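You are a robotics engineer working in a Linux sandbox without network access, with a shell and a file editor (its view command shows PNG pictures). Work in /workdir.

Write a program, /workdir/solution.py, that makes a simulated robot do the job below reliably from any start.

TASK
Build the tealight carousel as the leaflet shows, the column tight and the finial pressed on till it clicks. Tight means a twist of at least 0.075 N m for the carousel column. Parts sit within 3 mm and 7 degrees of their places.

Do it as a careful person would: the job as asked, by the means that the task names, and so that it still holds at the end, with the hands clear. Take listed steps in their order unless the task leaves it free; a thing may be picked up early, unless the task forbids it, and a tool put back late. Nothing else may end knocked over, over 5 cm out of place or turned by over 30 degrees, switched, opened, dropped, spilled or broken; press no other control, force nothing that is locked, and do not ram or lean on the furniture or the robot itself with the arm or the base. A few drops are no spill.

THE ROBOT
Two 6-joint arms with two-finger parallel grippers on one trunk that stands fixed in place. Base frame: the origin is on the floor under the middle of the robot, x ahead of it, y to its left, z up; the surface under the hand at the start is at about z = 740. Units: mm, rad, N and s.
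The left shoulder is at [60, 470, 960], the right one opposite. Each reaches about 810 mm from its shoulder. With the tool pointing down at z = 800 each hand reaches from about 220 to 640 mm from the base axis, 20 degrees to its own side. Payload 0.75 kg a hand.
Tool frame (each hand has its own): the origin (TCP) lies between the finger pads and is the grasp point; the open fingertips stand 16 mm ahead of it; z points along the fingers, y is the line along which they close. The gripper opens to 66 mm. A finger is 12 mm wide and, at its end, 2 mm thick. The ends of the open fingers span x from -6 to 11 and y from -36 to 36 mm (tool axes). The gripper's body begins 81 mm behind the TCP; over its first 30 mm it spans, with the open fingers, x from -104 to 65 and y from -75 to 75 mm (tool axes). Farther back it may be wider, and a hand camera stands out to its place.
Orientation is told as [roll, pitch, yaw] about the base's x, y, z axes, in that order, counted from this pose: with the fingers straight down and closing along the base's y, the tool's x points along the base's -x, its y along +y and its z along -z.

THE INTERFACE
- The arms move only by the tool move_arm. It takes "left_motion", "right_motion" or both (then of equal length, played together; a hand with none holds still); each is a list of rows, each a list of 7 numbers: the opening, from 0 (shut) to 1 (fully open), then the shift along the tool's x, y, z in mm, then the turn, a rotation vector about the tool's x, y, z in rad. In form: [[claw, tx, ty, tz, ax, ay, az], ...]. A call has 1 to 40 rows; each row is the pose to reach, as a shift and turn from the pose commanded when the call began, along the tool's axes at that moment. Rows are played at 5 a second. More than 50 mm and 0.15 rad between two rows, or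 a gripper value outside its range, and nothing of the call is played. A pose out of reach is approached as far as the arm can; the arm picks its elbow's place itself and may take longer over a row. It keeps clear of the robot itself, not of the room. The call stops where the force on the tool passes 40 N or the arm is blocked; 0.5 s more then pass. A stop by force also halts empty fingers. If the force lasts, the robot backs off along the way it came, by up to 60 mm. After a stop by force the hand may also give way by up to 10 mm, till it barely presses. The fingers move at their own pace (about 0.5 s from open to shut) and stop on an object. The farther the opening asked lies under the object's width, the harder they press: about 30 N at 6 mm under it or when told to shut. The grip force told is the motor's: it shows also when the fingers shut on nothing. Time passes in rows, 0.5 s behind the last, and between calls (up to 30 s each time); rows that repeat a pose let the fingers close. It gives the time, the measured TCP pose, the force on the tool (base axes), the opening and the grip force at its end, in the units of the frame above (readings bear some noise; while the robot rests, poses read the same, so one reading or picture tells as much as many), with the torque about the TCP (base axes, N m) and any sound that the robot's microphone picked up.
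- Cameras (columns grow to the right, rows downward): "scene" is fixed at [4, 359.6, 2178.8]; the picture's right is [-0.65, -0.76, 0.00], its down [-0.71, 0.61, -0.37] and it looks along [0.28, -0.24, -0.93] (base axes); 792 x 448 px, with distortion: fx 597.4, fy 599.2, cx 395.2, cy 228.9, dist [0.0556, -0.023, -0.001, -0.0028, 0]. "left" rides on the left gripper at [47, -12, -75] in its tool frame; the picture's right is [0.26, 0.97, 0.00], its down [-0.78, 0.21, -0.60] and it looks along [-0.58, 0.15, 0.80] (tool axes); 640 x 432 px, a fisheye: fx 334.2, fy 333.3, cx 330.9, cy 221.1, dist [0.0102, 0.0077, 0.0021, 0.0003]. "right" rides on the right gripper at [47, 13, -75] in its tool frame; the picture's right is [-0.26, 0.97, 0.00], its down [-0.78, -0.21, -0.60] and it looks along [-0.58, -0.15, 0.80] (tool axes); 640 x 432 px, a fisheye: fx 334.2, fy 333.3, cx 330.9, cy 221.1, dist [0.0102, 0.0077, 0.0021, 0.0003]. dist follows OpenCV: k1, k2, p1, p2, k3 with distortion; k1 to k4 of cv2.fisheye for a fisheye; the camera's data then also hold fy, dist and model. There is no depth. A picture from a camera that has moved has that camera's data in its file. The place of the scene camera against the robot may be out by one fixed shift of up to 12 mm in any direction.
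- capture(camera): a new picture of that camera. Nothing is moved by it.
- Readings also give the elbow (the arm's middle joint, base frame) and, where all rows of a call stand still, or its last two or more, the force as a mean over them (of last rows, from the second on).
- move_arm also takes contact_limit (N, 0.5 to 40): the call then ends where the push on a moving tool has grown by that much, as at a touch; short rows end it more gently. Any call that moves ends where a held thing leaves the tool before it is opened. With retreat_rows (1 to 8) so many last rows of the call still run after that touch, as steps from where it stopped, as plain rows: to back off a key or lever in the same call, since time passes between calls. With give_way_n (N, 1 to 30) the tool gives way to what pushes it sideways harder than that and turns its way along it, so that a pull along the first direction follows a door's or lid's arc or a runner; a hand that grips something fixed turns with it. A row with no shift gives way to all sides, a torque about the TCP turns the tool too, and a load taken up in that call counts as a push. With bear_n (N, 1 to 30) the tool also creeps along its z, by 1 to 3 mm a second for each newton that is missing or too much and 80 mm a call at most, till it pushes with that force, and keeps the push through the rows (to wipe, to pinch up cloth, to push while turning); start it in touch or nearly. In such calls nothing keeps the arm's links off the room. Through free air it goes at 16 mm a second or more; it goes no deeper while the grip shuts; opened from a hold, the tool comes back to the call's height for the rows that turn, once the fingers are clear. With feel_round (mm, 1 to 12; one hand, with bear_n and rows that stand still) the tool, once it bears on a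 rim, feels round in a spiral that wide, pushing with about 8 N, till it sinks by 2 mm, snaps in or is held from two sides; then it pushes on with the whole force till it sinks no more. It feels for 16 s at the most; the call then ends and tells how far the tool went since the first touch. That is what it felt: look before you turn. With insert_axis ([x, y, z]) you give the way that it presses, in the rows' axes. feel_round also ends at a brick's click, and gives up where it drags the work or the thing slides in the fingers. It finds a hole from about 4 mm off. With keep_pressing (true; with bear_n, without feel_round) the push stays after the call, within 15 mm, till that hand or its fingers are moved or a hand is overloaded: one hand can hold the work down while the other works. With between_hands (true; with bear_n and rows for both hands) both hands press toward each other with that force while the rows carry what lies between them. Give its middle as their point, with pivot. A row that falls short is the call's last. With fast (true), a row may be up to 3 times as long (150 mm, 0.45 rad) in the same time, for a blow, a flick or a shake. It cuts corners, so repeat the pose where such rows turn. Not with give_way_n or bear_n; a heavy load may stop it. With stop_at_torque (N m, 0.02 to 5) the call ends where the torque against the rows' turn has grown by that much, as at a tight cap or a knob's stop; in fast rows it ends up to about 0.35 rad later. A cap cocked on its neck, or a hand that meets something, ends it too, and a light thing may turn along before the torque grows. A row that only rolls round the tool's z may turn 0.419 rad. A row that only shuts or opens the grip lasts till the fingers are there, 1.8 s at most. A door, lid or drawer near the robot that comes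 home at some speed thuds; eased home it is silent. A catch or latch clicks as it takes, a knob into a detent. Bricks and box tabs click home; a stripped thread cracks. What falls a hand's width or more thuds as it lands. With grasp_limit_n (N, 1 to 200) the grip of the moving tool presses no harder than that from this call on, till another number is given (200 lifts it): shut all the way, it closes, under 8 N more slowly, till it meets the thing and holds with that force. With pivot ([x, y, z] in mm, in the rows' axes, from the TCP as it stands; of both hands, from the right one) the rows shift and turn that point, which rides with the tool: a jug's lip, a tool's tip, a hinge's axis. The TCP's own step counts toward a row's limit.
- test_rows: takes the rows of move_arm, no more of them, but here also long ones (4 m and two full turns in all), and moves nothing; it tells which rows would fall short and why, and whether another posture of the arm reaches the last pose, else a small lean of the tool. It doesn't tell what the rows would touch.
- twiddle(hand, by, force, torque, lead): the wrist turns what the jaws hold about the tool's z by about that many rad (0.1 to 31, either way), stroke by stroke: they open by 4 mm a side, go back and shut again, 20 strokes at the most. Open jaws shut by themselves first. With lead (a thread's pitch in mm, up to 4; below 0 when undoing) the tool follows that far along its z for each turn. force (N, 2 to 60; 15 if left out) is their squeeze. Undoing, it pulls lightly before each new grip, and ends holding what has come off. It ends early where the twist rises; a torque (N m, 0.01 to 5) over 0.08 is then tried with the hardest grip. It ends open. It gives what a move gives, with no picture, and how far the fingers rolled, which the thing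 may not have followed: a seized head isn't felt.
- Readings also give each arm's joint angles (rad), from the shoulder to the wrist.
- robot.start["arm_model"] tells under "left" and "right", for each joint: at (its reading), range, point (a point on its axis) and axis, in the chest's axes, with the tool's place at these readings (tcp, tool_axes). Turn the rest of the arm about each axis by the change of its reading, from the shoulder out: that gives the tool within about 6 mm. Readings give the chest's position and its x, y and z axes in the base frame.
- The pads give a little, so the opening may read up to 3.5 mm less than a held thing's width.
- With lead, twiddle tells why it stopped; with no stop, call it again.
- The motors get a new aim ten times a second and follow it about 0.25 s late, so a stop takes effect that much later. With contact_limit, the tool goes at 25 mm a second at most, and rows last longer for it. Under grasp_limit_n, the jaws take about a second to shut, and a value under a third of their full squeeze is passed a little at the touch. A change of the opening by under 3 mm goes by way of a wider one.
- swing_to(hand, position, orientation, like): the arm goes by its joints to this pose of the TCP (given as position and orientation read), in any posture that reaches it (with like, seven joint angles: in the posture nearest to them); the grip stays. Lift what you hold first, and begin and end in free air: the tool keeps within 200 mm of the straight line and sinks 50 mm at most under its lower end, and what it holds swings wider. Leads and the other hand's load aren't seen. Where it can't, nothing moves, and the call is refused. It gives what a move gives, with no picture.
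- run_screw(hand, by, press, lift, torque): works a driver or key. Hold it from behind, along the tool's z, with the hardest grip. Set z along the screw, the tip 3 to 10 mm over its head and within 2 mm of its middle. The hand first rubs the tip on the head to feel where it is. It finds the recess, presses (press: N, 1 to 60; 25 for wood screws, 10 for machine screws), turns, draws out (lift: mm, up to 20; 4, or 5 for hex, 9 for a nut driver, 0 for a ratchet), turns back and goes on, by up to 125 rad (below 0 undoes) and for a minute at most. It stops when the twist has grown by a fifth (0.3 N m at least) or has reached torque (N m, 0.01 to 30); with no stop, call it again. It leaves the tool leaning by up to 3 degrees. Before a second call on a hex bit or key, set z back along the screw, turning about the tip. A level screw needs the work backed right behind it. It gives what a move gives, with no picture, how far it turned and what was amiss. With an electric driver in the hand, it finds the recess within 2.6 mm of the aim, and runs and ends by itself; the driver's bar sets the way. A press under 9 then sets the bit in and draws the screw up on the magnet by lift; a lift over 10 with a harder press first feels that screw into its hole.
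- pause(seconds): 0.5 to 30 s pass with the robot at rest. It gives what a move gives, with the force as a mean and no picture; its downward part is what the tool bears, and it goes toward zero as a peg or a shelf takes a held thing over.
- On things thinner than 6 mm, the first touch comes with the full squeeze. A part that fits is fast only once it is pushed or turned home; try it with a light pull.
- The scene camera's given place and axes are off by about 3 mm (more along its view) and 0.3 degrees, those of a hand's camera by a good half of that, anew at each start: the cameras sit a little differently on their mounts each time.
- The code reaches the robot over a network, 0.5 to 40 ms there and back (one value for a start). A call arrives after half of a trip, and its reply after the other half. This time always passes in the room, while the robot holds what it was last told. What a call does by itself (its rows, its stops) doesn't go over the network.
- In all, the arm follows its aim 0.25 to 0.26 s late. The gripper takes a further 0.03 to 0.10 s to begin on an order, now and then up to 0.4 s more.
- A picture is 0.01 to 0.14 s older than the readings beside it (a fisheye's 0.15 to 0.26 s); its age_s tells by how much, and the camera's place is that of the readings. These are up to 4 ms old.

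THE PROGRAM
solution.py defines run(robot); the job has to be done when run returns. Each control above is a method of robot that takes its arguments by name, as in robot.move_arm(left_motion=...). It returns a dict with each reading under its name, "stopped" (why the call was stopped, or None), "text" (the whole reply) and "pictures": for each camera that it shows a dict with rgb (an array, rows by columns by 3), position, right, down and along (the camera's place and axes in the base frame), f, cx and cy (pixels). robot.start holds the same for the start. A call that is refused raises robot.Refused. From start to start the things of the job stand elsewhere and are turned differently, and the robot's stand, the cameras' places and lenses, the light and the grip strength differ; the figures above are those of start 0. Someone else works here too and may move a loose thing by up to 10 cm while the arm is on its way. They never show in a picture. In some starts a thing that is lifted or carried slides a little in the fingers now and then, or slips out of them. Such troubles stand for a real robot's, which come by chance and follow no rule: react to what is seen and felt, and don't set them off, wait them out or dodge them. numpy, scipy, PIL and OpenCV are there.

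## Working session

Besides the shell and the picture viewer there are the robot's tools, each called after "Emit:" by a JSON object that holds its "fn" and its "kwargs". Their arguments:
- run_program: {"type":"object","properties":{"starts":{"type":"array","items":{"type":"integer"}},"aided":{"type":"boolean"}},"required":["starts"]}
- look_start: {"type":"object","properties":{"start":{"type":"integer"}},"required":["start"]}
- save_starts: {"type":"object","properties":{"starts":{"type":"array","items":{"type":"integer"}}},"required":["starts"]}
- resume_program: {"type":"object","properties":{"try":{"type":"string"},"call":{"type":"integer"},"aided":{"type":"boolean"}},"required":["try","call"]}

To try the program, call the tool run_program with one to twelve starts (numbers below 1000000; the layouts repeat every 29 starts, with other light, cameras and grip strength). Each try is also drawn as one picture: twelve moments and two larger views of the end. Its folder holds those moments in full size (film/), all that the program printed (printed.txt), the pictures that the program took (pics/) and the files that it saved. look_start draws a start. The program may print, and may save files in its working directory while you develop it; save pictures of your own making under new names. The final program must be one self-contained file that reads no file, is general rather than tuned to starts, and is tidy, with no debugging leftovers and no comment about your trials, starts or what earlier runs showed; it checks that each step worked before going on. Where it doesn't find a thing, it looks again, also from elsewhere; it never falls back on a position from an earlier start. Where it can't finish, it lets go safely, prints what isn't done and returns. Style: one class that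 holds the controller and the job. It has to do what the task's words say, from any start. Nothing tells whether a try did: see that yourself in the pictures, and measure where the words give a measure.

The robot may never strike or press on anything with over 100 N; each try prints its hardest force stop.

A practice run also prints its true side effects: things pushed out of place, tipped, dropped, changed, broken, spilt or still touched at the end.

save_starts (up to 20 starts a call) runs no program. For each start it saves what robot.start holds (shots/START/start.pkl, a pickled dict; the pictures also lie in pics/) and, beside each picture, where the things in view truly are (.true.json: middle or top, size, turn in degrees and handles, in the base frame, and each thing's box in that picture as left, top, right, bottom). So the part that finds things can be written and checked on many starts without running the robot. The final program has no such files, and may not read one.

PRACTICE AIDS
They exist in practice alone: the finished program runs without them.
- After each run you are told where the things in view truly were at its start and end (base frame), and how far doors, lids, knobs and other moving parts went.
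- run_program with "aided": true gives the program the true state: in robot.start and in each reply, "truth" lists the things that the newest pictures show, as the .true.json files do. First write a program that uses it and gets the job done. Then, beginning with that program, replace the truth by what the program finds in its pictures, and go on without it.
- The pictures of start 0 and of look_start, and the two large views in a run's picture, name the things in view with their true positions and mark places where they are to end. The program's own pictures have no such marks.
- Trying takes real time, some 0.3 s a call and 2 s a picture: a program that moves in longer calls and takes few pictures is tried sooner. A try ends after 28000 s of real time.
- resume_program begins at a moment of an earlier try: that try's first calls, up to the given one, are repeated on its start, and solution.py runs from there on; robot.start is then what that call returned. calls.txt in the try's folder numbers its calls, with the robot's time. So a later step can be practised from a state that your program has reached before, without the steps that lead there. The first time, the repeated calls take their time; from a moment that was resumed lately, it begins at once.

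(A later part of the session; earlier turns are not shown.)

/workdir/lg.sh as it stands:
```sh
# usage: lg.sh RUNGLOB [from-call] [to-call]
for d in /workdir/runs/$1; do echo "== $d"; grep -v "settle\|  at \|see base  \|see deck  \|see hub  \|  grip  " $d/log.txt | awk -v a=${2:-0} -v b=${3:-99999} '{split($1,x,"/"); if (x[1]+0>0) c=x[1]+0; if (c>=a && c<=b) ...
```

```bash
cd /workdir; cat src/e_hand.py src/f_job.py
```

```text
    # ----------------------------------------------------------------- handling
    def lose(self, thing, why):
        """Looks for a thing that is not where it was believed to be, and ends the step."""
        if thing.kind == 'base' and thing.fitted:
            self.find_carousel()
        else:
            self.search(self.forget(thing))
        raise Trouble(why)

    def close_in(self, pick):
        """Brings the open fingers round a thing, after a look at whether it is still there."""
        hand, thing, arm = pick.hand, pick.thing, self.arms[pick.hand]
        self.park(OTHER[hand])
        arm.claw = pick.opening / FULL_OPENING
        planned = thing.pose @ pick.held_at
        self.travel(hand, planned @ shift(z=-pick.grasp.approach))
        if thing.fitted:
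            self.see_carousel(self.look(hand))
        elif not self.confirm(thing, self.look(hand)):
            self.lose(thing, f'the {thing.kind} is no longer there')
        pose = thing.pose @ pick.held_at
        if np.linalg.norm(difference(pose, planned) * [1, 1, 1, 40, 40, 40]) > 8:
            raise Trouble(f'the {thing.kind} has moved')
        for back in (pick.grasp.approach - 24, 0):
            self.move(hand, pose @ shift(z=-back - 5), 12) if back else None
            self.settle(hand, pose @ shift(z=-back), TIP, pose[:3, 2], 4 if back else 7)
        if np.linalg.norm(carry(pose, TIP) - carry(self.tool(hand), TIP)) > 3.5:
            self.back_off(hand, pick.grasp.approach)
            raise Trouble(f'the fingers do not get round the {thing.kind}')

    def grab(self, pick):
        """Takes hold of a thing."""
        if pick is None:
            raise Trouble('a thing cannot be grasped')
        hand, thing, arm = pick.hand, pick.thing, self.arms[pick.hand]
        self.close_in(pick)
        self.set_claw(hand, 0)
        if not self.holds(hand, pick.grasp):
            self.set_claw(hand, pick.opening)
            self.back_off(hand, pick.grasp.approach)
            self.lose(thing, f'the fingers missed the {thing.kind}')
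        seen = inverse(self.tool(hand)) @ thing.pose @ pick.held_at
        pinched = carry(seen, TIP - 4 * UP) * [1, 0, 1]
        arm.grip = about(TIP - 4 * UP, rot_y(turn_of(seen[:3, :3])[1])[None], pinched)[0] @ inverse(pick.held_at)
        arm.grip = arm.grip @ pick.grasp.pose @ inverse(pick.grasp.held)
        arm.load, arm.grasp, arm.seen_at, thing.hand = thing, pick.grasp, np.inf, hand

    def holds(self, hand, grasp):
        """Whether the shut fingers stand as far apart as a grasp needs."""
        return grasp.least < self.arms[hand].width < grasp.width + 2.5

    def lift(self, hand):
        """Lifts what a hand has taken and looks how it lies in the fingers."""
        load, height = self.pose_of(self.arms[hand].load), 28.0
        for column in self.parts('column', True):
            if np.linalg.norm((load - column.pose)[:2, 3]) < 45:
                height = max(height, (column.pose - load)[2, 3] + PIN_TOP + 20)
        self.rise(hand, height)
        self.check_load(hand)

    def check_load(self, hand):
        """A picture that shows a hand's load in its fingers."""
        arm = self.arms[hand]
        if self.holds(hand, arm.grasp):
            view = self.look(hand)
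            if self.confirm_load(hand, view):
                return view
            raise Trouble(f'the {arm.load.kind} has shifted in the fingers')
        raise Trouble(f'the {arm.load.kind} has slipped')

    def back_off(self, hand, distance):
        """Draws a hand back along its fingers as far as it reaches, and upward from there."""
        for share in (1, .6, .3, 0):
            path = self.line(hand, self.tool(hand) @ shift(z=-distance * share))
            if path:
                self.follow(hand, path, 10)
                break
        if share < 1:
            self.rise(hand, distance * (1 - share))

    def release(self, hand):
        """Opens the fingers as far as there is room and draws them away."""
        arm = self.arms[hand]
        thing = arm.load
        self.relax(hand)
        thing.pose = self.pose_of(thing)
        opening = self.opening_for(hand, self.tool(hand), arm.grasp.width,
                                   near(self.obstacles(), thing.pose, 250))[1]
        arm.load = thing.hand = None
        self.set_claw(hand, min(opening, arm.grasp.width + 14))
        self.back_off(hand, arm.grasp.approach)

    def lay_down(self, hand, landings):
        """Lays a hand's load down for the best of the landings, or else as it is held, and looks how it lies."""
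        arm = self.arms[hand]
        thing, points = arm.load, self.obstacles()
        as_held = Record(rests=[resting(thing.kind, self.pose_of(thing)[:3, :3])], poses=landings[0].poses,
                         later=min(np.min(landing.later) for landing in landings) + 45)
        _, goal = min((self.best_release(hand, thing.kind, arm.grip, arm.width, landing, points)
                       for landing in landings + [as_held]), key=lambda option: option[0])
        if goal is None:
            raise Trouble(f'there is no place for the {thing.kind}')
        pose = goal @ inverse(arm.grip)
        self.travel(hand, shift(z=25) @ pose)
        self.move(hand, shift(z=-1) @ pose, 5)
        self.release(hand)
        self.search(self.forget(thing))

    def press_down(self, hand, pose, point, entry, force):
        """Lowers a hand's load, guiding its point, into an opening that begins entry mm over
        where the tool has this pose, till the arm leans on it with about force N. On the
        opening's rim it feels around. Gives what the load then lacks to be in."""
        offsets, self.clicked = list(SPIRAL), False
        for _ in range(40):
            left, sideways = self.miss(hand, pose, point, -UP)
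            inside, bearing = left < entry - 3, self.leaning(hand) > force
            if left < -3 or self.clicked and inside or bearing and (inside or not offsets or left > entry + 4):
                break
            aim = shift(*-sideways) @ pose if inside else shift(*offsets.pop(0)) @ pose if bearing else pose
            step = 0 if bearing else np.clip(left, 2.5, 8) if inside and self.leaning(hand) < 1 else 2.5
            if not self.creep(hand, aim, point, -UP, step, free=left > entry + 2):
                break
        return self.miss(hand, pose, point, -UP)[0]

    def confirm_host(self, kind, view):
        """Corrects the poses of the carousel and of the part that takes one of this kind."""
        host = self.parts(SEATS[kind].host)[0]
        self.see_carousel(view)
        if host.kind in ROTORS and not self.see_rotor(host, view):
            self.lose(self.parts('base')[0], f'the {host.kind} does not show')

    def fit(self, hand):
        """Puts a hand's load in its place in the carousel and keeps holding it there."""
        arm = self.arms[hand]
        kind, seat = arm.load.kind, SEATS[arm.load.kind]
        host = self.parts(seat.host)[0]

        def tool(height):
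            return shift(z=height) @ host.pose @ place @ inverse(arm.grip)

        def come_to(height):
            self.move(hand, tool(height + 3), 6)
            self.settle(hand, tool(height), carry(arm.grip, seat.point), -UP)

        def is_over(within):
            self.confirm_host(kind, self.check_load(hand))
            return np.linalg.norm(self.miss(hand, tool(0), carry(arm.grip, seat.point), -UP)[1]) < within

        for _ in range(3):
            cost, goal = self.best_seat(hand, kind, arm.grip, arm.width, self.obstacles())
            if cost > 45:
                raise Trouble(f'the {kind} cannot be fitted as it is held')
            place = inverse(host.pose) @ goal
            self.travel(hand, tool(seat.over + 18))
            if is_over(12):
                break
        if seat.over > seat.entry:
            come_to(seat.over + 4)
        for attempt in range(6):
            come_to(seat.entry + 4.5)
            if is_over(3):
                left = self.press_down(hand, tool(0), carry(arm.grip, seat.point), seat.entry, seat.force + attempt / 2)
                if self.clicked if kind == 'finial' else left < seat.slack:
                    return host.pose @ place
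                self.relax(hand)
                self.rise(hand, max(seat.entry + 10 - left, 6), 6)
        raise Trouble(f'the {kind} does not go in')

    # ------------------------------------------------------------------ the job
    def work(self):
        """Does the job, or else tells what is left undone; the hands end empty and out of the way."""
        try:
            self.build()
            print('The carousel is built.')
        except (Trouble, self.robot.Refused) as trouble:
            print(f'Not done, as {trouble}: {", ".join(self.undone()) or "the last check"}.')
        finally:
            self.let_go()

    def let_go(self):
        """Lays down what the hands hold and takes them out of the way, as far as that works."""
        for step, *arguments in [(self.recover,)] + [(step, hand) for hand in HANDS for step in (self.open_hand, self.park)]:
            try:
                step(*arguments)
            except (Trouble, self.robot.Refused) as trouble:
                print(f'While letting go: {trouble}.')

    def open_hand(self, hand):
        if self.arms[hand].load:
            self.release(hand)

    def build(self):
        for hand in HANDS:
            self.swing(hand, arm_joints(hand, PARKED[hand]))
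        self.search()
        self.persist(self.place_base)
        self.go_on()

    def go_on(self):
        for _ in range(3):
            for kind in SEATS:
                while len(self.parts(kind, True)) < KIT[kind]:
                    self.persist(self.add, kind)
                if kind == 'column' and not self.tight:
                    self.persist(self.tighten)
            self.persist(self.inspect)
            if not self.undone():
                return
        raise Trouble('a part does not stay in its place')

    def undone(self):
        return [f'{count - len(self.parts(kind, True))} x {kind} not fitted' for kind, count in KIT.items()
                if len(self.parts(kind, True)) < count] + ['column not tightened'] * (not self.tight)

    def persist(self, step, *arguments):
        """Does a step, anew after each trouble, till it tells that it is done."""
        for attempt in range(10):
            try:
                self.recover()
                if step(*arguments, attempt):
                    return
            except (Trouble, self.robot.Refused) as trouble:
                self.note(trouble)
        raise Trouble('no try worked')

    def note(self, trouble):
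        print(f'Trying again: {trouble}.')

    def recover(self):
        """Empties the hands after a trouble, and finds what has been lost."""
        for hand, arm in self.arms.items():
            if arm.load and self.holds(hand, arm.grasp):
                self.lay_down(hand, self.landings(arm.load.kind))
            elif arm.load:
                self.search(self.forget(arm.load))

    def place_base(self, attempt):
        """Slides the base by its stud to where the hands can work on it."""
        if not self.parts('base'):
            self.search()
            return False
        base = self.parts('base')[0]
        goal, in_the_way = self.base_goal(base)
        way = goal - base.pose[:2, 3]
        for thing in in_the_way:
            pick = self.clearing_pick(thing, goal, way)
            self.grab(pick)
            self.lift(pick.hand)
            self.lay_down(pick.hand, pick.use.landings)
        if np.linalg.norm(way) < 9:
            base.fitted = True
            return True
        moved, points = shift(*way) @ base.pose @ turns(24), self.obstacles([base])
        pick = self.best_pick([base], {hand: [Record(grasp=grasp, cost=self.best_setting(
            hand, inverse(grasp.pose), grasp.width, moved, 0, points)[0]) for grasp in GRASPS['base'][0] if grasp.fits]
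            for hand in HANDS})
        self.grab(pick)
        self.move(pick.hand, shift(*(way + 4 * unit(way))) @ self.tool(pick.hand), 6)
        self.release(pick.hand)
        base.pose = frame(rot_z(yaw_of(base.pose)), [*base.pose[:2, 3], MAT_Z])
        if not self.confirm(base, self.look(pick.hand), LEVEL * 2, (20, 14, 8, 5, 3, 2)):
            self.lose(base, 'the base has not come along')
        base.fitted = np.linalg.norm(goal - base.pose[:2, 3]) < 12
        return base.fitted

    def add(self, kind, attempt):
        """Fits one more part of a kind, or else lays one down so that it can be fitted."""
        if kind in self.missing() and not self.parts(kind, False):
            self.search()
        pick = self.plan_pick(kind, 16 + 8 * attempt)
        if not pick:
            for thing in self.parts(kind, False):
                self.search(self.forget(thing))
            raise Trouble(f'no {kind} can be grasped')
        hand, thing = pick.hand, pick.thing
        self.grab(pick)
        self.lift(hand)
        if pick.use.landings:
            self.lay_down(hand, pick.use.landings)
            return False
        seat = self.fit(hand)
        self.release(hand)
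        thing.pose, thing.fitted = seat, True
        view = self.look(hand)
        self.see_rotors(view)
        self.check_seat(thing, [view])
        return True

    def see_rotors(self, view):
        self.see_carousel(view)
        for kind in ROTORS:
            for rotor in self.parts(kind, True):
                self.see_rotor(rotor, view)

    def check_seat(self, thing, views):
        """Makes sure that a fitted part sits in its place; if not, it counts as loose again."""
        for more in (True, True, False):
            seen = judge(thing.kind, thing.pose, views, self.screens(thing), SEATED)
            off = difference(seen.pose, thing.pose)
            if seen.trust > TRUST and off[2] < SEATS[thing.kind].slack and np.linalg.norm(off[3:5]) < .1:
                if thing.kind == 'column':
                    thing.pose = thing.pose @ frame(rot_z(off[5]))
                return
            for view in self.view_of(carry(thing.pose, SHAPES[thing.kind].middle), 190, views) if more else ():
                self.see_rotors(view)
                views = views[-1:] + [view]
        thing.fitted = False
        if seen.trust <= TRUST:
            self.lose(thing, f'the {thing.kind} is not in its place')
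        thing.pose = seen.pose
        raise Trouble(f'the {thing.kind} is not fully in')

    def inspect(self, attempt):
        """Looks at the carousel from three sides, and closer at each part that seems amiss."""
        middle, views = self.parts('base')[0].pose[:3, 3] + 70 * UP, []
        for _ in range(3):
            for view in self.view_of(middle, 270, views):
                self.see_rotors(view)
                views.append(view)
        for thing in [thing for thing in self.things if thing.fitted and thing.kind in SEATS]:
            seen = judge(thing.kind, thing.pose, views, self.screens(thing), SEATED)
            if seen.count > 60 and seen.trust < .3 or seen.trust > SURE and (seen.pose - thing.pose)[2, 3] > 3:
                self.check_seat(thing, views)
        return True

    def tighten(self, attempt):
        """Screws the column on from straight above, pressing so that the base cannot turn along."""
        column, base = self.parts('column')[0], self.parts('base')[0]
        grasps, options = turns(8) @ SPANNER.pose, []
        for hand in HANDS:
            q, costs = self.reach_costs(hand, column.pose @ grasps, [APPROACH * UP])
            options += zip(costs + 20 * (q[:, 5] + STROKE / 2) ** 2, [hand] * 8, grasps)
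        cost, hand, held_at = min(options, key=lambda option: option[0])
        if cost == np.inf:
            raise Trouble('the column is out of reach')
        self.close_in(Record(hand=hand, thing=column, grasp=SPANNER, held_at=held_at, opening=44.0))
        self.relax(hand)
        twist = self.screw(hand)
        self.relax(hand)
        self.set_claw(hand, 44)
        self.back_off(hand, APPROACH)
        self.see_carousel(self.look(hand), turned=True)
        self.tight = twist >= TWIST
        return self.tight

    def screw(self, hand):
        """Turns the column stroke by stroke till it is tight. Gives the last twist in N m, less
        what the wrist takes to turn it while it runs free."""
        arm, torques = self.arms[hand], []
        start = arm.aim
        for stroke in range(8):
            self.set_claw(hand, 0)
            if not self.holds(hand, SPANNER):
                break
            pressed = start + (.018 + .005 * max(stroke - 4, 0)) * SHOULDER_STEP
            for turn in np.linspace(0, STROKE, 17)[1:]:
                if not self.play(hand, [pressed + turn * ROLL]):
                    return 0.0
                torques.append(self.reply[hand + '_wrist_torque'][2])
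                twist = torques[-1] - min(np.median(torques + [.1] * 4), .14)
                if twist >= TWIST:
                    return twist
            self.play(hand, [start + STROKE * ROLL])
            self.set_claw(hand, 44)
            self.play(hand, [start])
        return 0.0

    def see_carousel(self, view, turned=False):
        """Corrects the pose of the carousel by a view; it may have been turned far."""
        base = self.parts('base')[0]
        if turned:
            self.put_at(base, self.spun('base', base.pose, [view], self.screens(base, *self.parts('tealight', True))))
        shown = len(visible_edges(view, SHAPES['base'], base.pose, self.screens(base)))
        if shown > 25 and not self.confirm(base, view, LEVEL) and (shown > 60 or not self.parts('deck', True)):
            self.lose(base, 'the carousel has been moved')

    def find_carousel(self):
        """Finds the base again, with all that is fitted to it."""
        base, views = self.parts('base')[0], []
        built = [thing for thing in self.things if thing.fitted]
        for _ in range(4):
            views += self.view_of(base.pose[:3, 3], 330, views)
            places = np.array([shift(x, y) @ base.pose for x in range(-120, 121, 6) for y in range(-120, 121, 6)])
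            merits = sum(colour_scores(views, SHAPES[thing.kind], places @ inverse(base.pose) @ thing.pose, 60)[0]
                         for thing in built if thing.kind in TOPS)
            before = base.pose
            self.put_at(base, fit_edges(views, SHAPES['base'], places[np.argmax(merits)], LEVEL, (12, 8, 5))[0])
            screens = self.screens(base, *self.parts('tealight', True))
            seen = judge('base', self.spun('base', base.pose, views, screens), views, self.screens(base), LEVEL)
            if len(views) > 1 and seen.trust > SURE:
                turned = wrap(yaw_of(seen.pose) - yaw_of(before), np.pi / 2)
                return self.put_at(base, frame(rot_z(yaw_of(before) + turned), [*seen.pose[:2, 3], MAT_Z]))
            self.put_at(base, before)
        raise Trouble('the carousel is not found')


def run(robot):
    CarouselBuilder(robot).work()
```

```bash
cd /workdir; W=200 sh lg.sh 035_start37 195 242; echo; W=240 sh lg.sh 035_start37 425 505; echo; W=200 sh lg.sh 035_start37 790 900; cat om.py st.py
```

```text
== /workdir/runs/035_start37
238/364s TROUBLE Trouble('the column does not go in')
238/364s  lay down

== /workdir/runs/035_start37
433/638s   pressed left 5.3 48.3(0.8;-0) 44.9(1.0;-1) 43.4(0.3;-0) 41.4(0.6;1) 34.0(0.2;1) 24.9(0.1;-0) 16.8(0.6;-1) 9.3(0.2;-0) 5.3(0.5;5)
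449/657s   pressed left 4.7 47.8(0.7;-1) 46.3(0.6;-0) 43.3(0.3;-1) 41.0(0.6;-0) 33.0(0.3;0) 26.5(1.1;1) 22.5(1.3;0) 14.0(0.1;-0) 5.9(0.2;-0) 4.8(1.0;4) 4.7(0.3;5)
465/676s   pressed left 4.6 47.5(1.4;-2) 47.6(0.9;-1) 46.7(0.6;1) 42.1(0.4;-0) 35.3(0.9;1) 26.4(0.5;-0) 16.2(0.7;-2) 10.2(0.5;-0) 4.8(0.3;2) 4.7(0.2;4) 4.6(0.2;6)
481/695s   pressed left 4.6 49.6(0.7;-1) 47.2(0.2;-0) 42.8(1.0;-2) 35.3(0.9;-2) 28.6(0.8;-1) 20.7(0.3;-0) 11.6(0.4;-2) 4.9(0.3;-0) 4.8(0.3;5) 4.6(0.2;6)
499/716s   pressed left 3.7 47.0(0.7;-1) 44.1(0.6;-2) 42.6(0.6;-1) 34.6(0.8;-0) 26.4(0.6;-1) 19.1(0.3;-0) 11.0(0.7;0) 4.6(0.5;2) 4.1(0.2;3) 4.0(0.2;5) 3.7(0.2;7)

== /workdir/runs/035_start37
810/1176s   pressed left 2.1 14.0(0.5;-5) 12.7(0.6;-5) 11.3(0.3;-4) 8.7(0.1;-4) 5.1(1.6;-1) 3.7(0.3;1) 3.2(0.1;2) 2.8(0.5;3) 2.1(0.2;5)
814/1181s   turned hub -6
814/1181s   SEAT vane [-0.   0.4 -0.2 -5.6 -2.   0.2] t0.86 a0.95 s0.83 n156 [o173]
819/1191s TROUBLE Trouble('the vane is not fully in')
819/1191s PICK vane left lean 0 w7 cost 9.9 open 21 [370.  30. 881.] roll -4 
821/1196s   see vane  [ 0.6 -0.2 -0.5  0.2 -0.3  0.1] t0.80 a0.84 s0.81 n125 [o180]
834/1212s TROUBLE Trouble('the fingers do not get round the vane')
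834/1212s PICK vane left lean -12 w7 cost 9.7 open 21 [370.  30. 880.] roll -4 
836/1214s   see vane  [ 0.2  0.1 -0.1 -0.5 -0.5  0.2] t0.84 a0.96 s0.78 n126 [o181]
853/1233s   see hub NO [ 0.   0.1 -0.  -0.   0.  -0. ] t0.22 a0.23 s0.22 n76 [o185]
853/1233s   turned hub 38
860/1251s TROUBLE Trouble('the hub does not show')
860/1251s  lay down
871/1278s  find vane 2 0.77 [408. 144. 763.] [172. -16. 153.] [o186]
871/1278s PICK vane left lean -156 w7 cost 36.9 open 21 [408. 144. 763.] roll 172 relay
875/1301s   see vane  [ 0.  -0.7 -0.2  1.8 -0.3 -1.1] t0.68 a0.64 s0.75 n206 [o187]
883/1310s   grip NO [0. 0. 0. 0. 0. 0.] t0.46 a0.32 s0.74 n58 w7.4 4 [o188]
883/1310s TROUBLE Trouble('the vane has shifted in the fingers')
883/1310s  lay down
894/1340s  find vane 2 0.78 [543. 219. 762.] [176. -14. -74.] [o189]
894/1340s PICK vane right lean 12 w7 cost 4.2 open 21 [ 332. -388.  762.] roll -19 
897/1347s   see vane  [ 0.8 -0.  -0.9 -0.3  0.9 -2.2] t0.78 a0.80 s0.79 n161 [o190]
import sys,glob,cv2,numpy as np
d=glob.glob('/workdir/runs/'+sys.argv[1])[0]; idx=[]
for a in sys.argv[2:]: idx+=range(int(a.split('-')[0]),int(a.split('-')[-1])+1)
ims=[cv2.imread(d+'/o%03d.jpg'%i) for i in idx]; ims=[i for i in ims if i is not None]; c=min(5,len(ims))
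while len(ims)%c: ims.append(0*ims[0])
cv2.imwrite('/workdir/v/a.png',np.vstack([np.hstack(ims[i:i+c]) for i in range(0,len(ims),c)]))
import sys; sys.path.insert(0,'/workdir')
from t6 import *
def state(run,call):
    d=load_views(glob.glob('/workdir/runs/%s/v%04d.pkl'%(run,call))[0]); s=blank(d['mat']); s.things=d['things']; s.arms=d['arms']
    m=pickle.load(open(glob.glob('/workdir/runs/%s/m1.pkl'%run)[0],'rb')); s.leaflet=m['leaflet']; s.tight=True
    return s,d['views'][0]
_state=state
def state(run,call):
    s,v=_state(run,call); label_colours(v,s.mat,s.arms[v.hand].gain); return s,v
np.set_printoptions(precision=2,suppress=True,linewidth=170)
```

```bash
cd /workdir; python om.py 035_start37 173-187; awk '{split($1,x,"/"); if (x[1]+0>0) c=x[1]+0; if (c>=812 && c<=862) print}' runs/035_start37/log.txt | cut -c1-200; awk '$1>=818 && $1<=850' runs/035_start37/play.txt | cut -d' ' -f1-4,11-30
```

```text
814/1181s   see base  [ 0.  -0.1  0.   0.  -0.   0.2] t0.87 a0.83 s0.97 n117 [o170]
814/1181s   see deck  [ 0. -0. -0. -0.  0.  0.] t0.67 a0.95 s0.56 n44 [o171]
814/1181s   see hub  [-0.   0.  -0.  -0.  -0.   0.2] t0.93 a0.96 s0.97 n131 [o172]
814/1181s   turned hub -6
814/1181s   SEAT vane [-0.   0.4 -0.2 -5.6 -2.   0.2] t0.86 a0.95 s0.83 n156 [o173]
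816/1184s   see base  [-0.   0.3  0.  -0.  -0.  -1.4] t0.82 a0.81 s0.88 n156 [o174]
816/1184s   see deck  [-0.   0.   0.   0.  -0.  -0.5] t0.77 a0.85 s0.77 n85 [o175]
816/1184s   see hub  [-0.  -0.1  0.  -0.  -0.   0.1] t0.90 a0.89 s0.95 n202 [o176]
819/1191s   see base  [ 0.1 -0.  -0.   0.   0.   0.6] t0.85 a0.91 s0.88 n74 [o177]
819/1191s   see deck  [ 0. -0.  0. -0.  0.  0.] t0.77 a0.89 s0.73 n88 [o178]
819/1191s   see hub  [ 0.  0.  0. -0. -0. -0.] t0.77 a0.68 s0.93 n118 [o179]
819/1191s TROUBLE Trouble('the vane is not fully in')
819/1191s PICK vane left lean 0 w7 cost 9.9 open 21 [370.  30. 881.] roll -4 
821/1196s   see vane  [ 0.6 -0.2 -0.5  0.2 -0.3  0.1] t0.80 a0.84 s0.81 n125 [o180]
826/1202s    settle 4 1.7 1.4 turn [-1.  -0.5  0.3] trim [-2.4 -0.7]
833/1210s    settle 7 3.5 2.4 turn [-0.8 -0.7  0.3] trim [-5.1 -3.7]
834/1212s TROUBLE Trouble('the fingers do not get round the vane')
834/1212s PICK vane left lean -12 w7 cost 9.7 open 21 [370.  30. 880.] roll -4 
836/1214s   see vane  [ 0.2  0.1 -0.1 -0.5 -0.5  0.2] t0.84 a0.96 s0.78 n126 [o181]
841/1220s    settle 4 -0.4 1.1 turn [-0.3 -0.5  0.8] trim [-3.  -0.7]
848/1228s    settle 7 -1.8 0.5 turn [-0.6 -0.6  0.6] trim [-5.2 -1.3]
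848/1228s   at [ 0.6 -0.5 -1.7  0.6  0.6 -0.6]
851/1231s   grip  [-0.6 -0.  -0.3  0.2 -0.4 -0.2] t0.70 a0.72 s0.75 n89 w5.7 1 [o182]
853/1233s   grip  [-0.1 -0.1  0.   0.2 -0.1  0.1] t0.72 a0.74 s0.76 n89 w5.7 1 [o183]
853/1233s   see base  [ 0.  -0.3 -0.   0.   0.   0.3] t0.86 a0.89 s0.94 n62 [o184]
853/1233s   see hub NO [ 0.   0.1 -0.  -0.   0.  -0. ] t0.22 a0.23 s0.22 n76 [o185]
853/1233s   turned hub 38
860/1251s TROUBLE Trouble('the hub does not show')
860/1251s  lay down
818 l 1 24 -0.0028 -0.0252 -0.0051 -0.0003 -0.0026 -0.0013 337.1 83.0 966.8 0.6 0.3 -0.9 66.0
820 l 1 17 0.0006 -0.0293 0.0007 -0.0049 -0.0039 0.0026 372.2 40.9 943.4 0.8 -0.3 -1.3 21.1
822 l 1 4 -0.0007 -0.0278 0.0013 -0.0053 -0.0039 -0.0008 373.7 39.1 925.5 1.8 -1.8 0.5 21.1
823 l 1 3 0.0000 -0.0199 -0.0012 -0.0028 -0.0040 -0.0105 372.8 38.5 918.9 -3.6 5.5 -0.8 21.1
824 l 1 2 0.0001 -0.0205 -0.0060 -0.0056 -0.0037 -0.0044 372.9 39.0 919.9 -6.8 8.3 -1.6 21.1
825 l 1 2 0.0006 -0.0196 -0.0101 -0.0015 0.0049 -0.0099 372.4 37.6 920.6 -3.9 3.9 -1.4 21.1
826 l 1 2 -0.0005 -0.0201 -0.0050 -0.0055 -0.0030 -0.0038 373.1 39.0 921.8 -6.1 8.5 -1.5 21.1
827 l 1 6 -0.0002 -0.0176 -0.0017 -0.0056 -0.0040 -0.0062 374.1 36.4 907.6 -3.1 5.1 0.3 21.1
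828 l 1 3 -0.0001 -0.0144 -0.0102 -0.0021 0.0013 -0.0084 373.1 36.0 902.6 -4.5 8.5 -0.7 21.1
829 l 1 4 -0.0017 -0.0322 0.0022 -0.0022 0.0020 -0.0051 375.2 35.8 901.0 3.2 -3.0 -0.8 21.1
830 l 1 2 -0.0003 -0.0166 -0.0069 -0.0075 -0.0009 -0.0070 373.6 37.2 897.6 -4.5 5.7 0.0 21.1
831 l 1 2 -0.0003 -0.0200 -0.0032 -0.0066 -0.0058 -0.0058 373.5 36.7 897.9 -5.2 7.4 0.2 21.1
832 l 1 2 0.0008 -0.0213 0.0021 -0.0062 -0.0086 -0.0049 373.6 35.3 900.9 -5.9 8.4 -0.6 21.1
833 l 1 2 -0.0002 -0.0205 -0.0013 -0.0070 -0.0058 -0.0032 374.1 35.7 902.9 -5.4 8.3 -1.3 21.1
834 l 1 7 0.0015 -0.0343 0.0033 -0.0021 0.0014 -0.0008 374.9 36.8 945.5 5.9 -7.1 1.9 21.1
835 l 1 5 -0.0007 -0.0294 0.0027 -0.0063 -0.0005 0.0005 379.0 50.8 942.2 3.3 -3.9 -0.2 21.1
837 l 1 4 -0.0043 -0.0299 0.0059 -0.0069 -0.0070 -0.0010 378.8 47.3 924.5 -0.8 1.4 -1.0 21.1
838 l 1 3 0.0013 -0.0272 0.0037 -0.0083 0.0004 0.0034 377.3 44.7 924.4 5.1 -5.0 1.1 21.1
839 l 1 2 -0.0006 -0.0146 -0.0072 -0.0064 -0.0008 -0.0061 375.7 45.4 919.1 -4.0 5.4 0.3 21.1
840 l 1 2 0.0003 -0.0157 -0.0082 -0.0066 -0.0005 -0.0029 375.2 44.9 919.3 -3.7 4.5 0.8 21.1
841 l 1 2 -0.0000 -0.0157 -0.0105 -0.0022 0.0020 -0.0121 374.7 44.6 919.4 -5.0 4.5 -1.4 21.1
842 l 1 6 -0.0006 -0.0138 -0.0071 -0.0077 -0.0000 -0.0064 375.6 40.6 905.5 -3.6 6.5 -0.7 21.1
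843 l 1 3 0.0003 -0.0138 -0.0071 -0.0104 -0.0013 -0.0087 375.0 39.8 901.4 -3.4 4.5 0.4 21.1
844 l 1 2 0.0005 -0.0208 -0.0001 -0.0065 -0.0081 -0.0047 374.3 38.7 899.3 -5.7 7.1 -0.5 21.1
845 l 1 4 -0.0008 -0.0319 0.0018 -0.0071 0.0029 0.0037 376.7 38.1 897.6 0.0 -0.3 -1.7 21.1
846 l 1 2 -0.0001 -0.0207 -0.0053 -0.0097 -0.0024 -0.0018 374.9 38.4 899.4 -3.3 4.3 -1.5 21.1
847 l 1 2 -0.0010 -0.0218 -0.0050 -0.0066 -0.0038 -0.0070 374.6 38.8 900.6 -4.8 5.2 -1.5 21.1
848 l 1 2 0.0009 -0.0148 -0.0101 -0.0088 0.0015 -0.0045 373.9 39.2 897.7 -5.8 7.1 -0.5 21.1
850 l 1 5 0.0006 -0.0291 -0.0040 -0.0090 -0.0004 0.0015 375.4 38.5 925.3 0.2 0.4 -0.8 5.7
```

View /workdir/v/a.png

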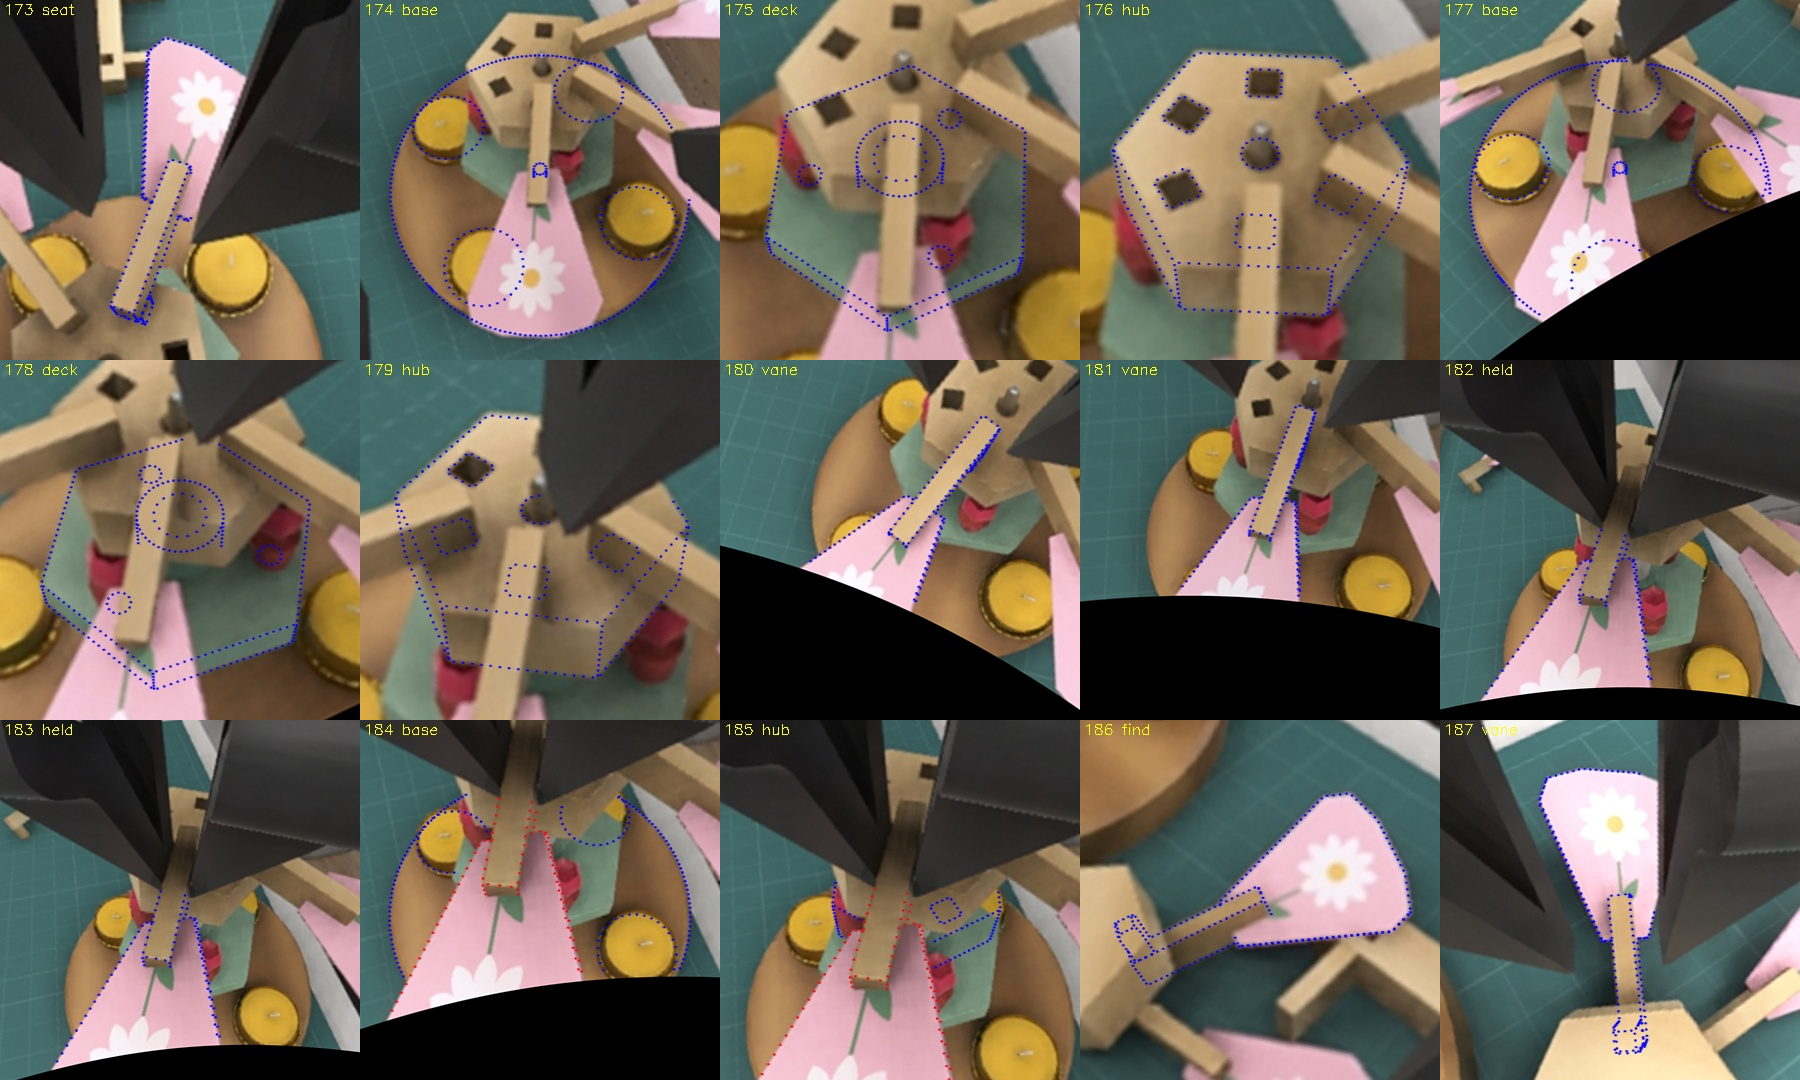

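```bash
cd /workdir; awk '{split($1,x,"/"); if (x[1]+0>0) c=x[1]+0; if (c>=172 && c<=240) print}' runs/035_start37/log.txt | cut -c1-160; echo;  awk '{split($1,x,"/"); if (x[1]+0>0) c=x[1]+0; if (c>=395 && c<=530) print}' runs/035_start37/log.txt | grep -v "see base" | cut -c1-160
```

```text
174/286s    settle 2 0.2 0.7 turn [ 0.  -0.   0.4] trim [-0.4  0.6]
175/286s   grip  [-0.1 -0.  -0.   0.1 -0.3 -0. ] t0.74 a0.91 s0.66 n81 w36.5 1 [o33]
175/286s   see base  [-0.   0.  -0.   0.   0.  -0.1] t0.87 a0.83 s0.97 n156 [o34]
181/292s   pressed left 0.7 6.1(1.6;-2) 5.1(1.6;-0) 2.0(0.4;-1) 0.9(0.5;0) 0.8(0.2;2) 0.7(0.5;4)
185/296s   see base  [-0.1  0.2 -0.  -0.  -0.  -1. ] t0.89 a0.85 s0.97 n182 [o35]
185/296s   SEAT tealight [-0.1  0.  -2.1  0.3 -2.2 -0. ] t0.72 a0.83 s0.68 n78 [o36]
185/296s MARK m5 add column
185/296s PICK column left lean -24 w14 cost 1.6 open 28 [559. 148. 748.] roll 0 
188/303s   see column  [-0.   0.2 -0.   0.  -0.  -0.6] t0.88 a0.90 s0.90 n199 [o37]
190/306s    settle 1 0.7 1.1 turn [-0.7  0.2  0.1] trim [ 0.3 -1.6]
197/315s    settle 7 -1.2 1.0 turn [0.3 0.5 0.1] trim [-1.8 -0.1]
197/315s   at [-0.5  0.3 -1.5 -0.3 -0.5 -0.1]
200/318s   grip  [-0.9 -0.4 -0.1  0.4 -1.2 -0.1] t0.68 a0.60 s0.81 n159 w12.4 3 [o38]
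202/322s   grip  [-1.4  0.9  5.1 -0.7 -2.5  0.3] t0.46 a0.32 s0.68 n156 w12.4 3 [o39]
202/322s   see base  [ 0.2  0.  -0.   0.   0.   0.1] t0.84 a0.82 s0.91 n117 [o40]
207/329s    settle 4 12.2 4.5 turn [0.8 0.5 0.2] trim [ 0.9 -0.4]
208/329s   grip  [ 0.4 -1.   0.2  0.7 -0.2 -0.4] t0.45 a0.40 s0.54 n145 w12.4 3 [o41]
208/329s   see base  [ 0.   0.2 -0.   0.   0.   0. ] t0.84 a0.81 s0.93 n114 [o42]
213/336s    settle 4 11.2 6.3 turn [ 1.   0.5 -0.1] trim [ 0.8 -0.4]
214/336s   grip  [ 0.9 -0.5 -0.5  0.3  0.4 -0.2] t0.54 a0.50 s0.62 n164 w12.5 3 [o43]
214/336s   see base  [ 0.  0. -0.  0.  0.  0.] t0.85 a0.82 s0.93 n117 [o44]
219/344s    settle 4 11.0 6.0 turn [ 1.1  0.1 -0.2] trim [ 0.8 -0.4]
220/344s   grip  [ 1.1  0.2  0.1 -0.2  0.6  0.1] t0.47 a0.49 s0.47 n151 w12.4 3 [o45]
220/344s   see base  [ 0. -0. -0.  0.  0.  0.] t0.85 a0.84 s0.93 n115 [o46]
225/351s    settle 4 10.6 5.8 turn [ 0.9  0.3 -0.3] trim [ 0.7 -0.4]
226/351s   grip  [ 1.3  0.4  0.  -0.3  0.9  0.2] t0.51 a0.39 s0.69 n160 w12.4 3 [o47]
226/351s   see base  [ 0.   0.1 -0.   0.   0.   0. ] t0.85 a0.82 s0.95 n113 [o48]
231/358s    settle 4 9.5 5.0 turn [ 0.9  0.2 -0.1] trim [ 0.7 -0.3]
232/358s   grip  [ 1.5 -0.   0.6 -0.   0.8 -0. ] t0.50 a0.53 s0.50 n153 w12.4 3 [o49]
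232/358s   see base  [ 0.   0.  -0.   0.   0.  -0.1] t0.87 a0.87 s0.93 n107 [o50]
237/364s    settle 4 8.3 4.6 turn [ 0.5  0.2 -0. ] trim [ 1.2 -0.1]
238/364s   grip  [ 1.3 -0.2  0.3  0.2  0.8 -0. ] t0.52 a0.54 s0.52 n154 w12.4 3 [o51]
238/364s   see base  [ 0. -0. -0.  0.  0. -0.] t0.87 a0.88 s0.92 n104 [o52]
238/364s TROUBLE Trouble('the column does not go in')
238/364s  lay down

396/587s   grip  [-0.7  0.2  0.2 -0.3 -0.4  0.1] t0.88 a0.93 s0.85 n210 w23.7 1 [o65]
   !! 397 move_arm {'stopped': 'stopped in row 9 (left hand): the held thing left the tool; the commanded pose is now the measured one', 'stopped in row 9 (left
397/590s TROUBLE Trouble('the arm was stopped on its way')
402/600s  find deck 2 0.90 [486. 183. 748.] [-0.  0. 96.] [o66]
402/600s PICK deck left lean -24 w25 cost 2.1 open 39 [486. 183. 748.] roll -0 
404/603s   see deck  [ 0.1  0.1 -0.  -0.   0.  -0. ] t0.89 a0.93 s0.87 n321 [o67]
406/606s    settle 1 1.1 0.5 turn [ 0.4 -0.   0.3] trim [-0.6 -0.6]
410/611s    settle 4 0.7 1.1 turn [ 0.5  0.3 -0.1] trim [-1.8 -1.8]
410/611s   at [ 0.8 -0.   0.9 -0.5 -0.3  0.1]
413/614s   grip  [-0.4  0.1  0.1 -0.3 -0.1  0. ] t0.88 a0.94 s0.86 n207 w22.5 1 [o68]
415/617s   grip  [ 0.9 -0.8  0.9  1.   0.3 -0.2] t0.53 a0.31 s0.95 n228 w22.1 3 [o69]
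420/623s    settle 4 -1.5 1.4 turn [-0.6 -0.3  0.1] trim [-1.3 -1.7]
423/627s    settle 2 0.7 0.4 turn [0.1 0.  0.3] trim [-0.9 -1.1]
424/627s   grip  [ 0.1 -0.1  0.1  0.1  0.2  0. ] t0.51 a0.30 s0.92 n219 w22.1 3 [o71]
433/638s   pressed left 5.3 48.3(0.8;-0) 44.9(1.0;-1) 43.4(0.3;-0) 41.4(0.6;1) 34.0(0.2;1) 24.9(0.1;-0) 16.8(0.6;-1) 9.3(0.2;-0) 5.3(0.5;5)
437/644s    settle 1 -1.0 0.8 turn [-0.8  0.1  0.3] trim [-1.4 -0.5]
438/644s   grip  [-0.1  0.1  0.2 -0.2 -0.2  0. ] t0.54 a0.31 s0.95 n222 w22.3 3 [o73]
449/657s   pressed left 4.7 47.8(0.7;-1) 46.3(0.6;-0) 43.3(0.3;-1) 41.0(0.6;-0) 33.0(0.3;0) 26.5(1.1;1) 22.5(1.3;0) 14.0(0.1;-0) 5.9(0.2;-0) 4.8(1.0;4) 4.7(0.3;
453/663s    settle 1 0.2 0.2 turn [-0.2 -0.1  0.4] trim [-1.5 -0.6]
454/663s   grip  [-0.4 -0.1  0.2 -0.1 -0.5 -0. ] t0.53 a0.35 s0.83 n210 w22.3 3 [o75]
465/676s   pressed left 4.6 47.5(1.4;-2) 47.6(0.9;-1) 46.7(0.6;1) 42.1(0.4;-0) 35.3(0.9;1) 26.4(0.5;-0) 16.2(0.7;-2) 10.2(0.5;-0) 4.8(0.3;2) 4.7(0.2;4) 4.6(0.2;
470/683s    settle 2 0.7 0.4 turn [-0.2 -0.4  0.1] trim [-2.1 -1.7]
471/683s   grip  [-0.3  0.2 -0.1 -0.3 -0.8  0.1] t0.53 a0.35 s0.82 n215 w22.3 3 [o77]
481/695s   pressed left 4.6 49.6(0.7;-1) 47.2(0.2;-0) 42.8(1.0;-2) 35.3(0.9;-2) 28.6(0.8;-1) 20.7(0.3;-0) 11.6(0.4;-2) 4.9(0.3;-0) 4.8(0.3;5) 4.6(0.2;6)
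487/703s    settle 3 -0.5 0.8 turn [-0.5 -0.4  0.5] trim [-1.9 -1.1]
488/703s   grip  [-0.   0.3  0.9 -0.3 -2.7  0.1] t0.54 a0.36 s0.85 n211 w22.4 3 [o79]
499/716s   pressed left 3.7 47.0(0.7;-1) 44.1(0.6;-2) 42.6(0.6;-1) 34.6(0.8;-0) 26.4(0.6;-1) 19.1(0.3;-0) 11.0(0.7;0) 4.6(0.5;2) 4.1(0.2;3) 4.0(0.2;5) 3.7(0.2;7
504/723s    settle 2 -1.0 0.2 turn [-0.2 -0.3  0.4] trim [-2.6 -0.4]
505/723s   grip  [ 1.   0.4  2.1 -0.4 -0.1  0. ] t0.75 a0.64 s0.92 n209 w22.4 1 [o81]
517/737s   pressed left 1.2 45.7(1.4;-0) 43.8(1.4;0) 41.7(1.0;0) 32.2(0.5;-1) 22.3(0.6;-4) 16.7(0.4;-1) 8.7(0.3;-1) 1.6(0.2;0) 1.5(0.1;2) 1.4(0.1;4) 1.3(0.1;5) 
521/741s   see deck  [-0. -0. -0.  0. -0.  0.] t0.89 a0.90 s0.91 n274 [o84]
521/741s   SEAT deck [ 0.1 -0.3 -0.5 -0.4 -0.1 -0. ] t0.88 a0.87 s0.92 n274 [o85]
521/741s MARK m8 add tulip
521/741s PICK tulip right lean -12 w15 cost 2.7 open 29 [ 498. -432.  740.] roll -0 
524/750s   see tulip  [-0.1  0.3  0.   0.  -0.   0. ] t0.71 a0.77 s0.70 n100 [o86]
528/755s    settle 3 0.2 0.1 turn [0.6 0.2 0.1] trim [-0.2  1.5]
```

```bash
cd /workdir; python om.py 035_start37 37 38 39 41 43 49 51 68 69 71 73 77 79 81 85; awk '$1>=198 && $1<=220' runs/035_start37/play.txt | cut -d' ' -f1-30
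```

```text
199 l 1 5 -0.5605 0.7070 1.2777 -0.0342 0.7286 0.1015 -0.0013 -0.0193 -0.0208 0.0003 0.0025 -0.0033 556.1 149.8 847.3 0.3 -0.4 -1.2 12.4
201 l 1 12 -0.9036 0.5835 1.4000 -0.2926 0.8526 0.8111 0.0031 -0.0163 -0.0066 -0.0015 -0.0076 -0.0015 360.2 8.7 874.8 -3.0 3.4 0.3 12.4
203 l 1 4 -0.9102 0.6051 1.3560 -0.2585 0.8920 0.7648 0.0039 -0.0085 -0.0056 0.0021 0.0024 0.0058 361.7 6.1 873.9 -0.2 -1.1 3.8 12.4
204 l 1 4 -0.9096 0.6046 1.3569 -0.2595 0.8922 0.7680 0.0032 -0.0093 -0.0073 0.0035 0.0041 0.0015 361.7 6.4 873.9 -2.7 2.1 3.6 12.4
205 l 1 4 -0.9096 0.6056 1.3546 -0.2581 0.8954 0.7688 0.0032 -0.0103 -0.0050 0.0022 0.0009 0.0006 361.8 6.5 873.9 -3.6 2.0 3.6 12.4
206 l 1 4 -0.9088 0.6043 1.3558 -0.2564 0.8983 0.7704 0.0024 -0.0091 -0.0062 0.0004 -0.0021 -0.0009 361.8 7.5 874.0 -3.8 4.3 2.6 12.4
207 l 1 4 -0.9087 0.6070 1.3513 -0.2560 0.9000 0.7698 -0.0001 0.0062 -0.0059 0.0056 -0.0033 -0.0056 362.3 6.9 873.9 -2.7 5.2 8.9 12.4
209 l 1 4 -0.9143 0.6059 1.3556 -0.2524 0.8841 0.7647 0.0034 -0.0128 -0.0004 0.0109 0.0013 -0.0017 361.5 4.3 873.8 0.2 -1.3 4.3 12.4
210 l 1 4 -0.9147 0.6061 1.3551 -0.2505 0.8858 0.7631 0.0037 -0.0144 -0.0010 0.0095 0.0017 -0.0010 361.4 4.5 873.7 -1.7 2.2 3.5 12.4
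211 l 1 4 -0.9155 0.6071 1.3534 -0.2449 0.8881 0.7569 0.0045 -0.0154 0.0007 0.0039 -0.0006 0.0052 361.5 4.8 873.4 -2.5 1.7 4.0 12.5
212 l 1 4 -0.9149 0.6071 1.3530 -0.2457 0.8904 0.7598 0.0039 -0.0154 0.0011 0.0048 -0.0029 0.0022 361.4 5.1 873.4 -1.6 1.1 3.4 12.4
213 l 1 4 -0.9152 0.6060 1.3560 -0.2440 0.8843 0.7587 0.0043 -0.0143 -0.0019 0.0030 0.0031 0.0033 361.8 5.0 873.2 1.0 -3.1 3.9 12.5
215 l 1 4 -0.9158 0.6042 1.3632 -0.2530 0.8682 0.7674 0.0041 -0.0147 0.0015 0.0084 0.0010 0.0011 361.7 3.7 873.1 0.1 -2.2 4.5 12.5
216 l 1 4 -0.9156 0.6023 1.3665 -0.2542 0.8673 0.7705 0.0039 -0.0143 -0.0028 0.0100 0.0041 -0.0029 361.3 4.2 873.1 0.9 -1.5 1.9 12.5
217 l 1 4 -0.9155 0.6030 1.3646 -0.2524 0.8704 0.7627 0.0038 -0.0150 -0.0009 0.0083 0.0010 0.0049 361.4 4.4 873.1 0.4 -3.2 2.8 12.4
218 l 1 4 -0.9151 0.6018 1.3678 -0.2547 0.8670 0.7695 0.0034 -0.0138 -0.0041 0.0106 0.0044 -0.0019 361.3 4.5 873.0 0.3 -2.0 3.2 12.5
219 l 1 4 -0.9147 0.6013 1.3684 -0.2538 0.8690 0.7667 0.0030 -0.0133 -0.0047 0.0097 0.0023 0.0010 361.2 5.0 872.9 1.6 -2.6 2.7 12.4
```

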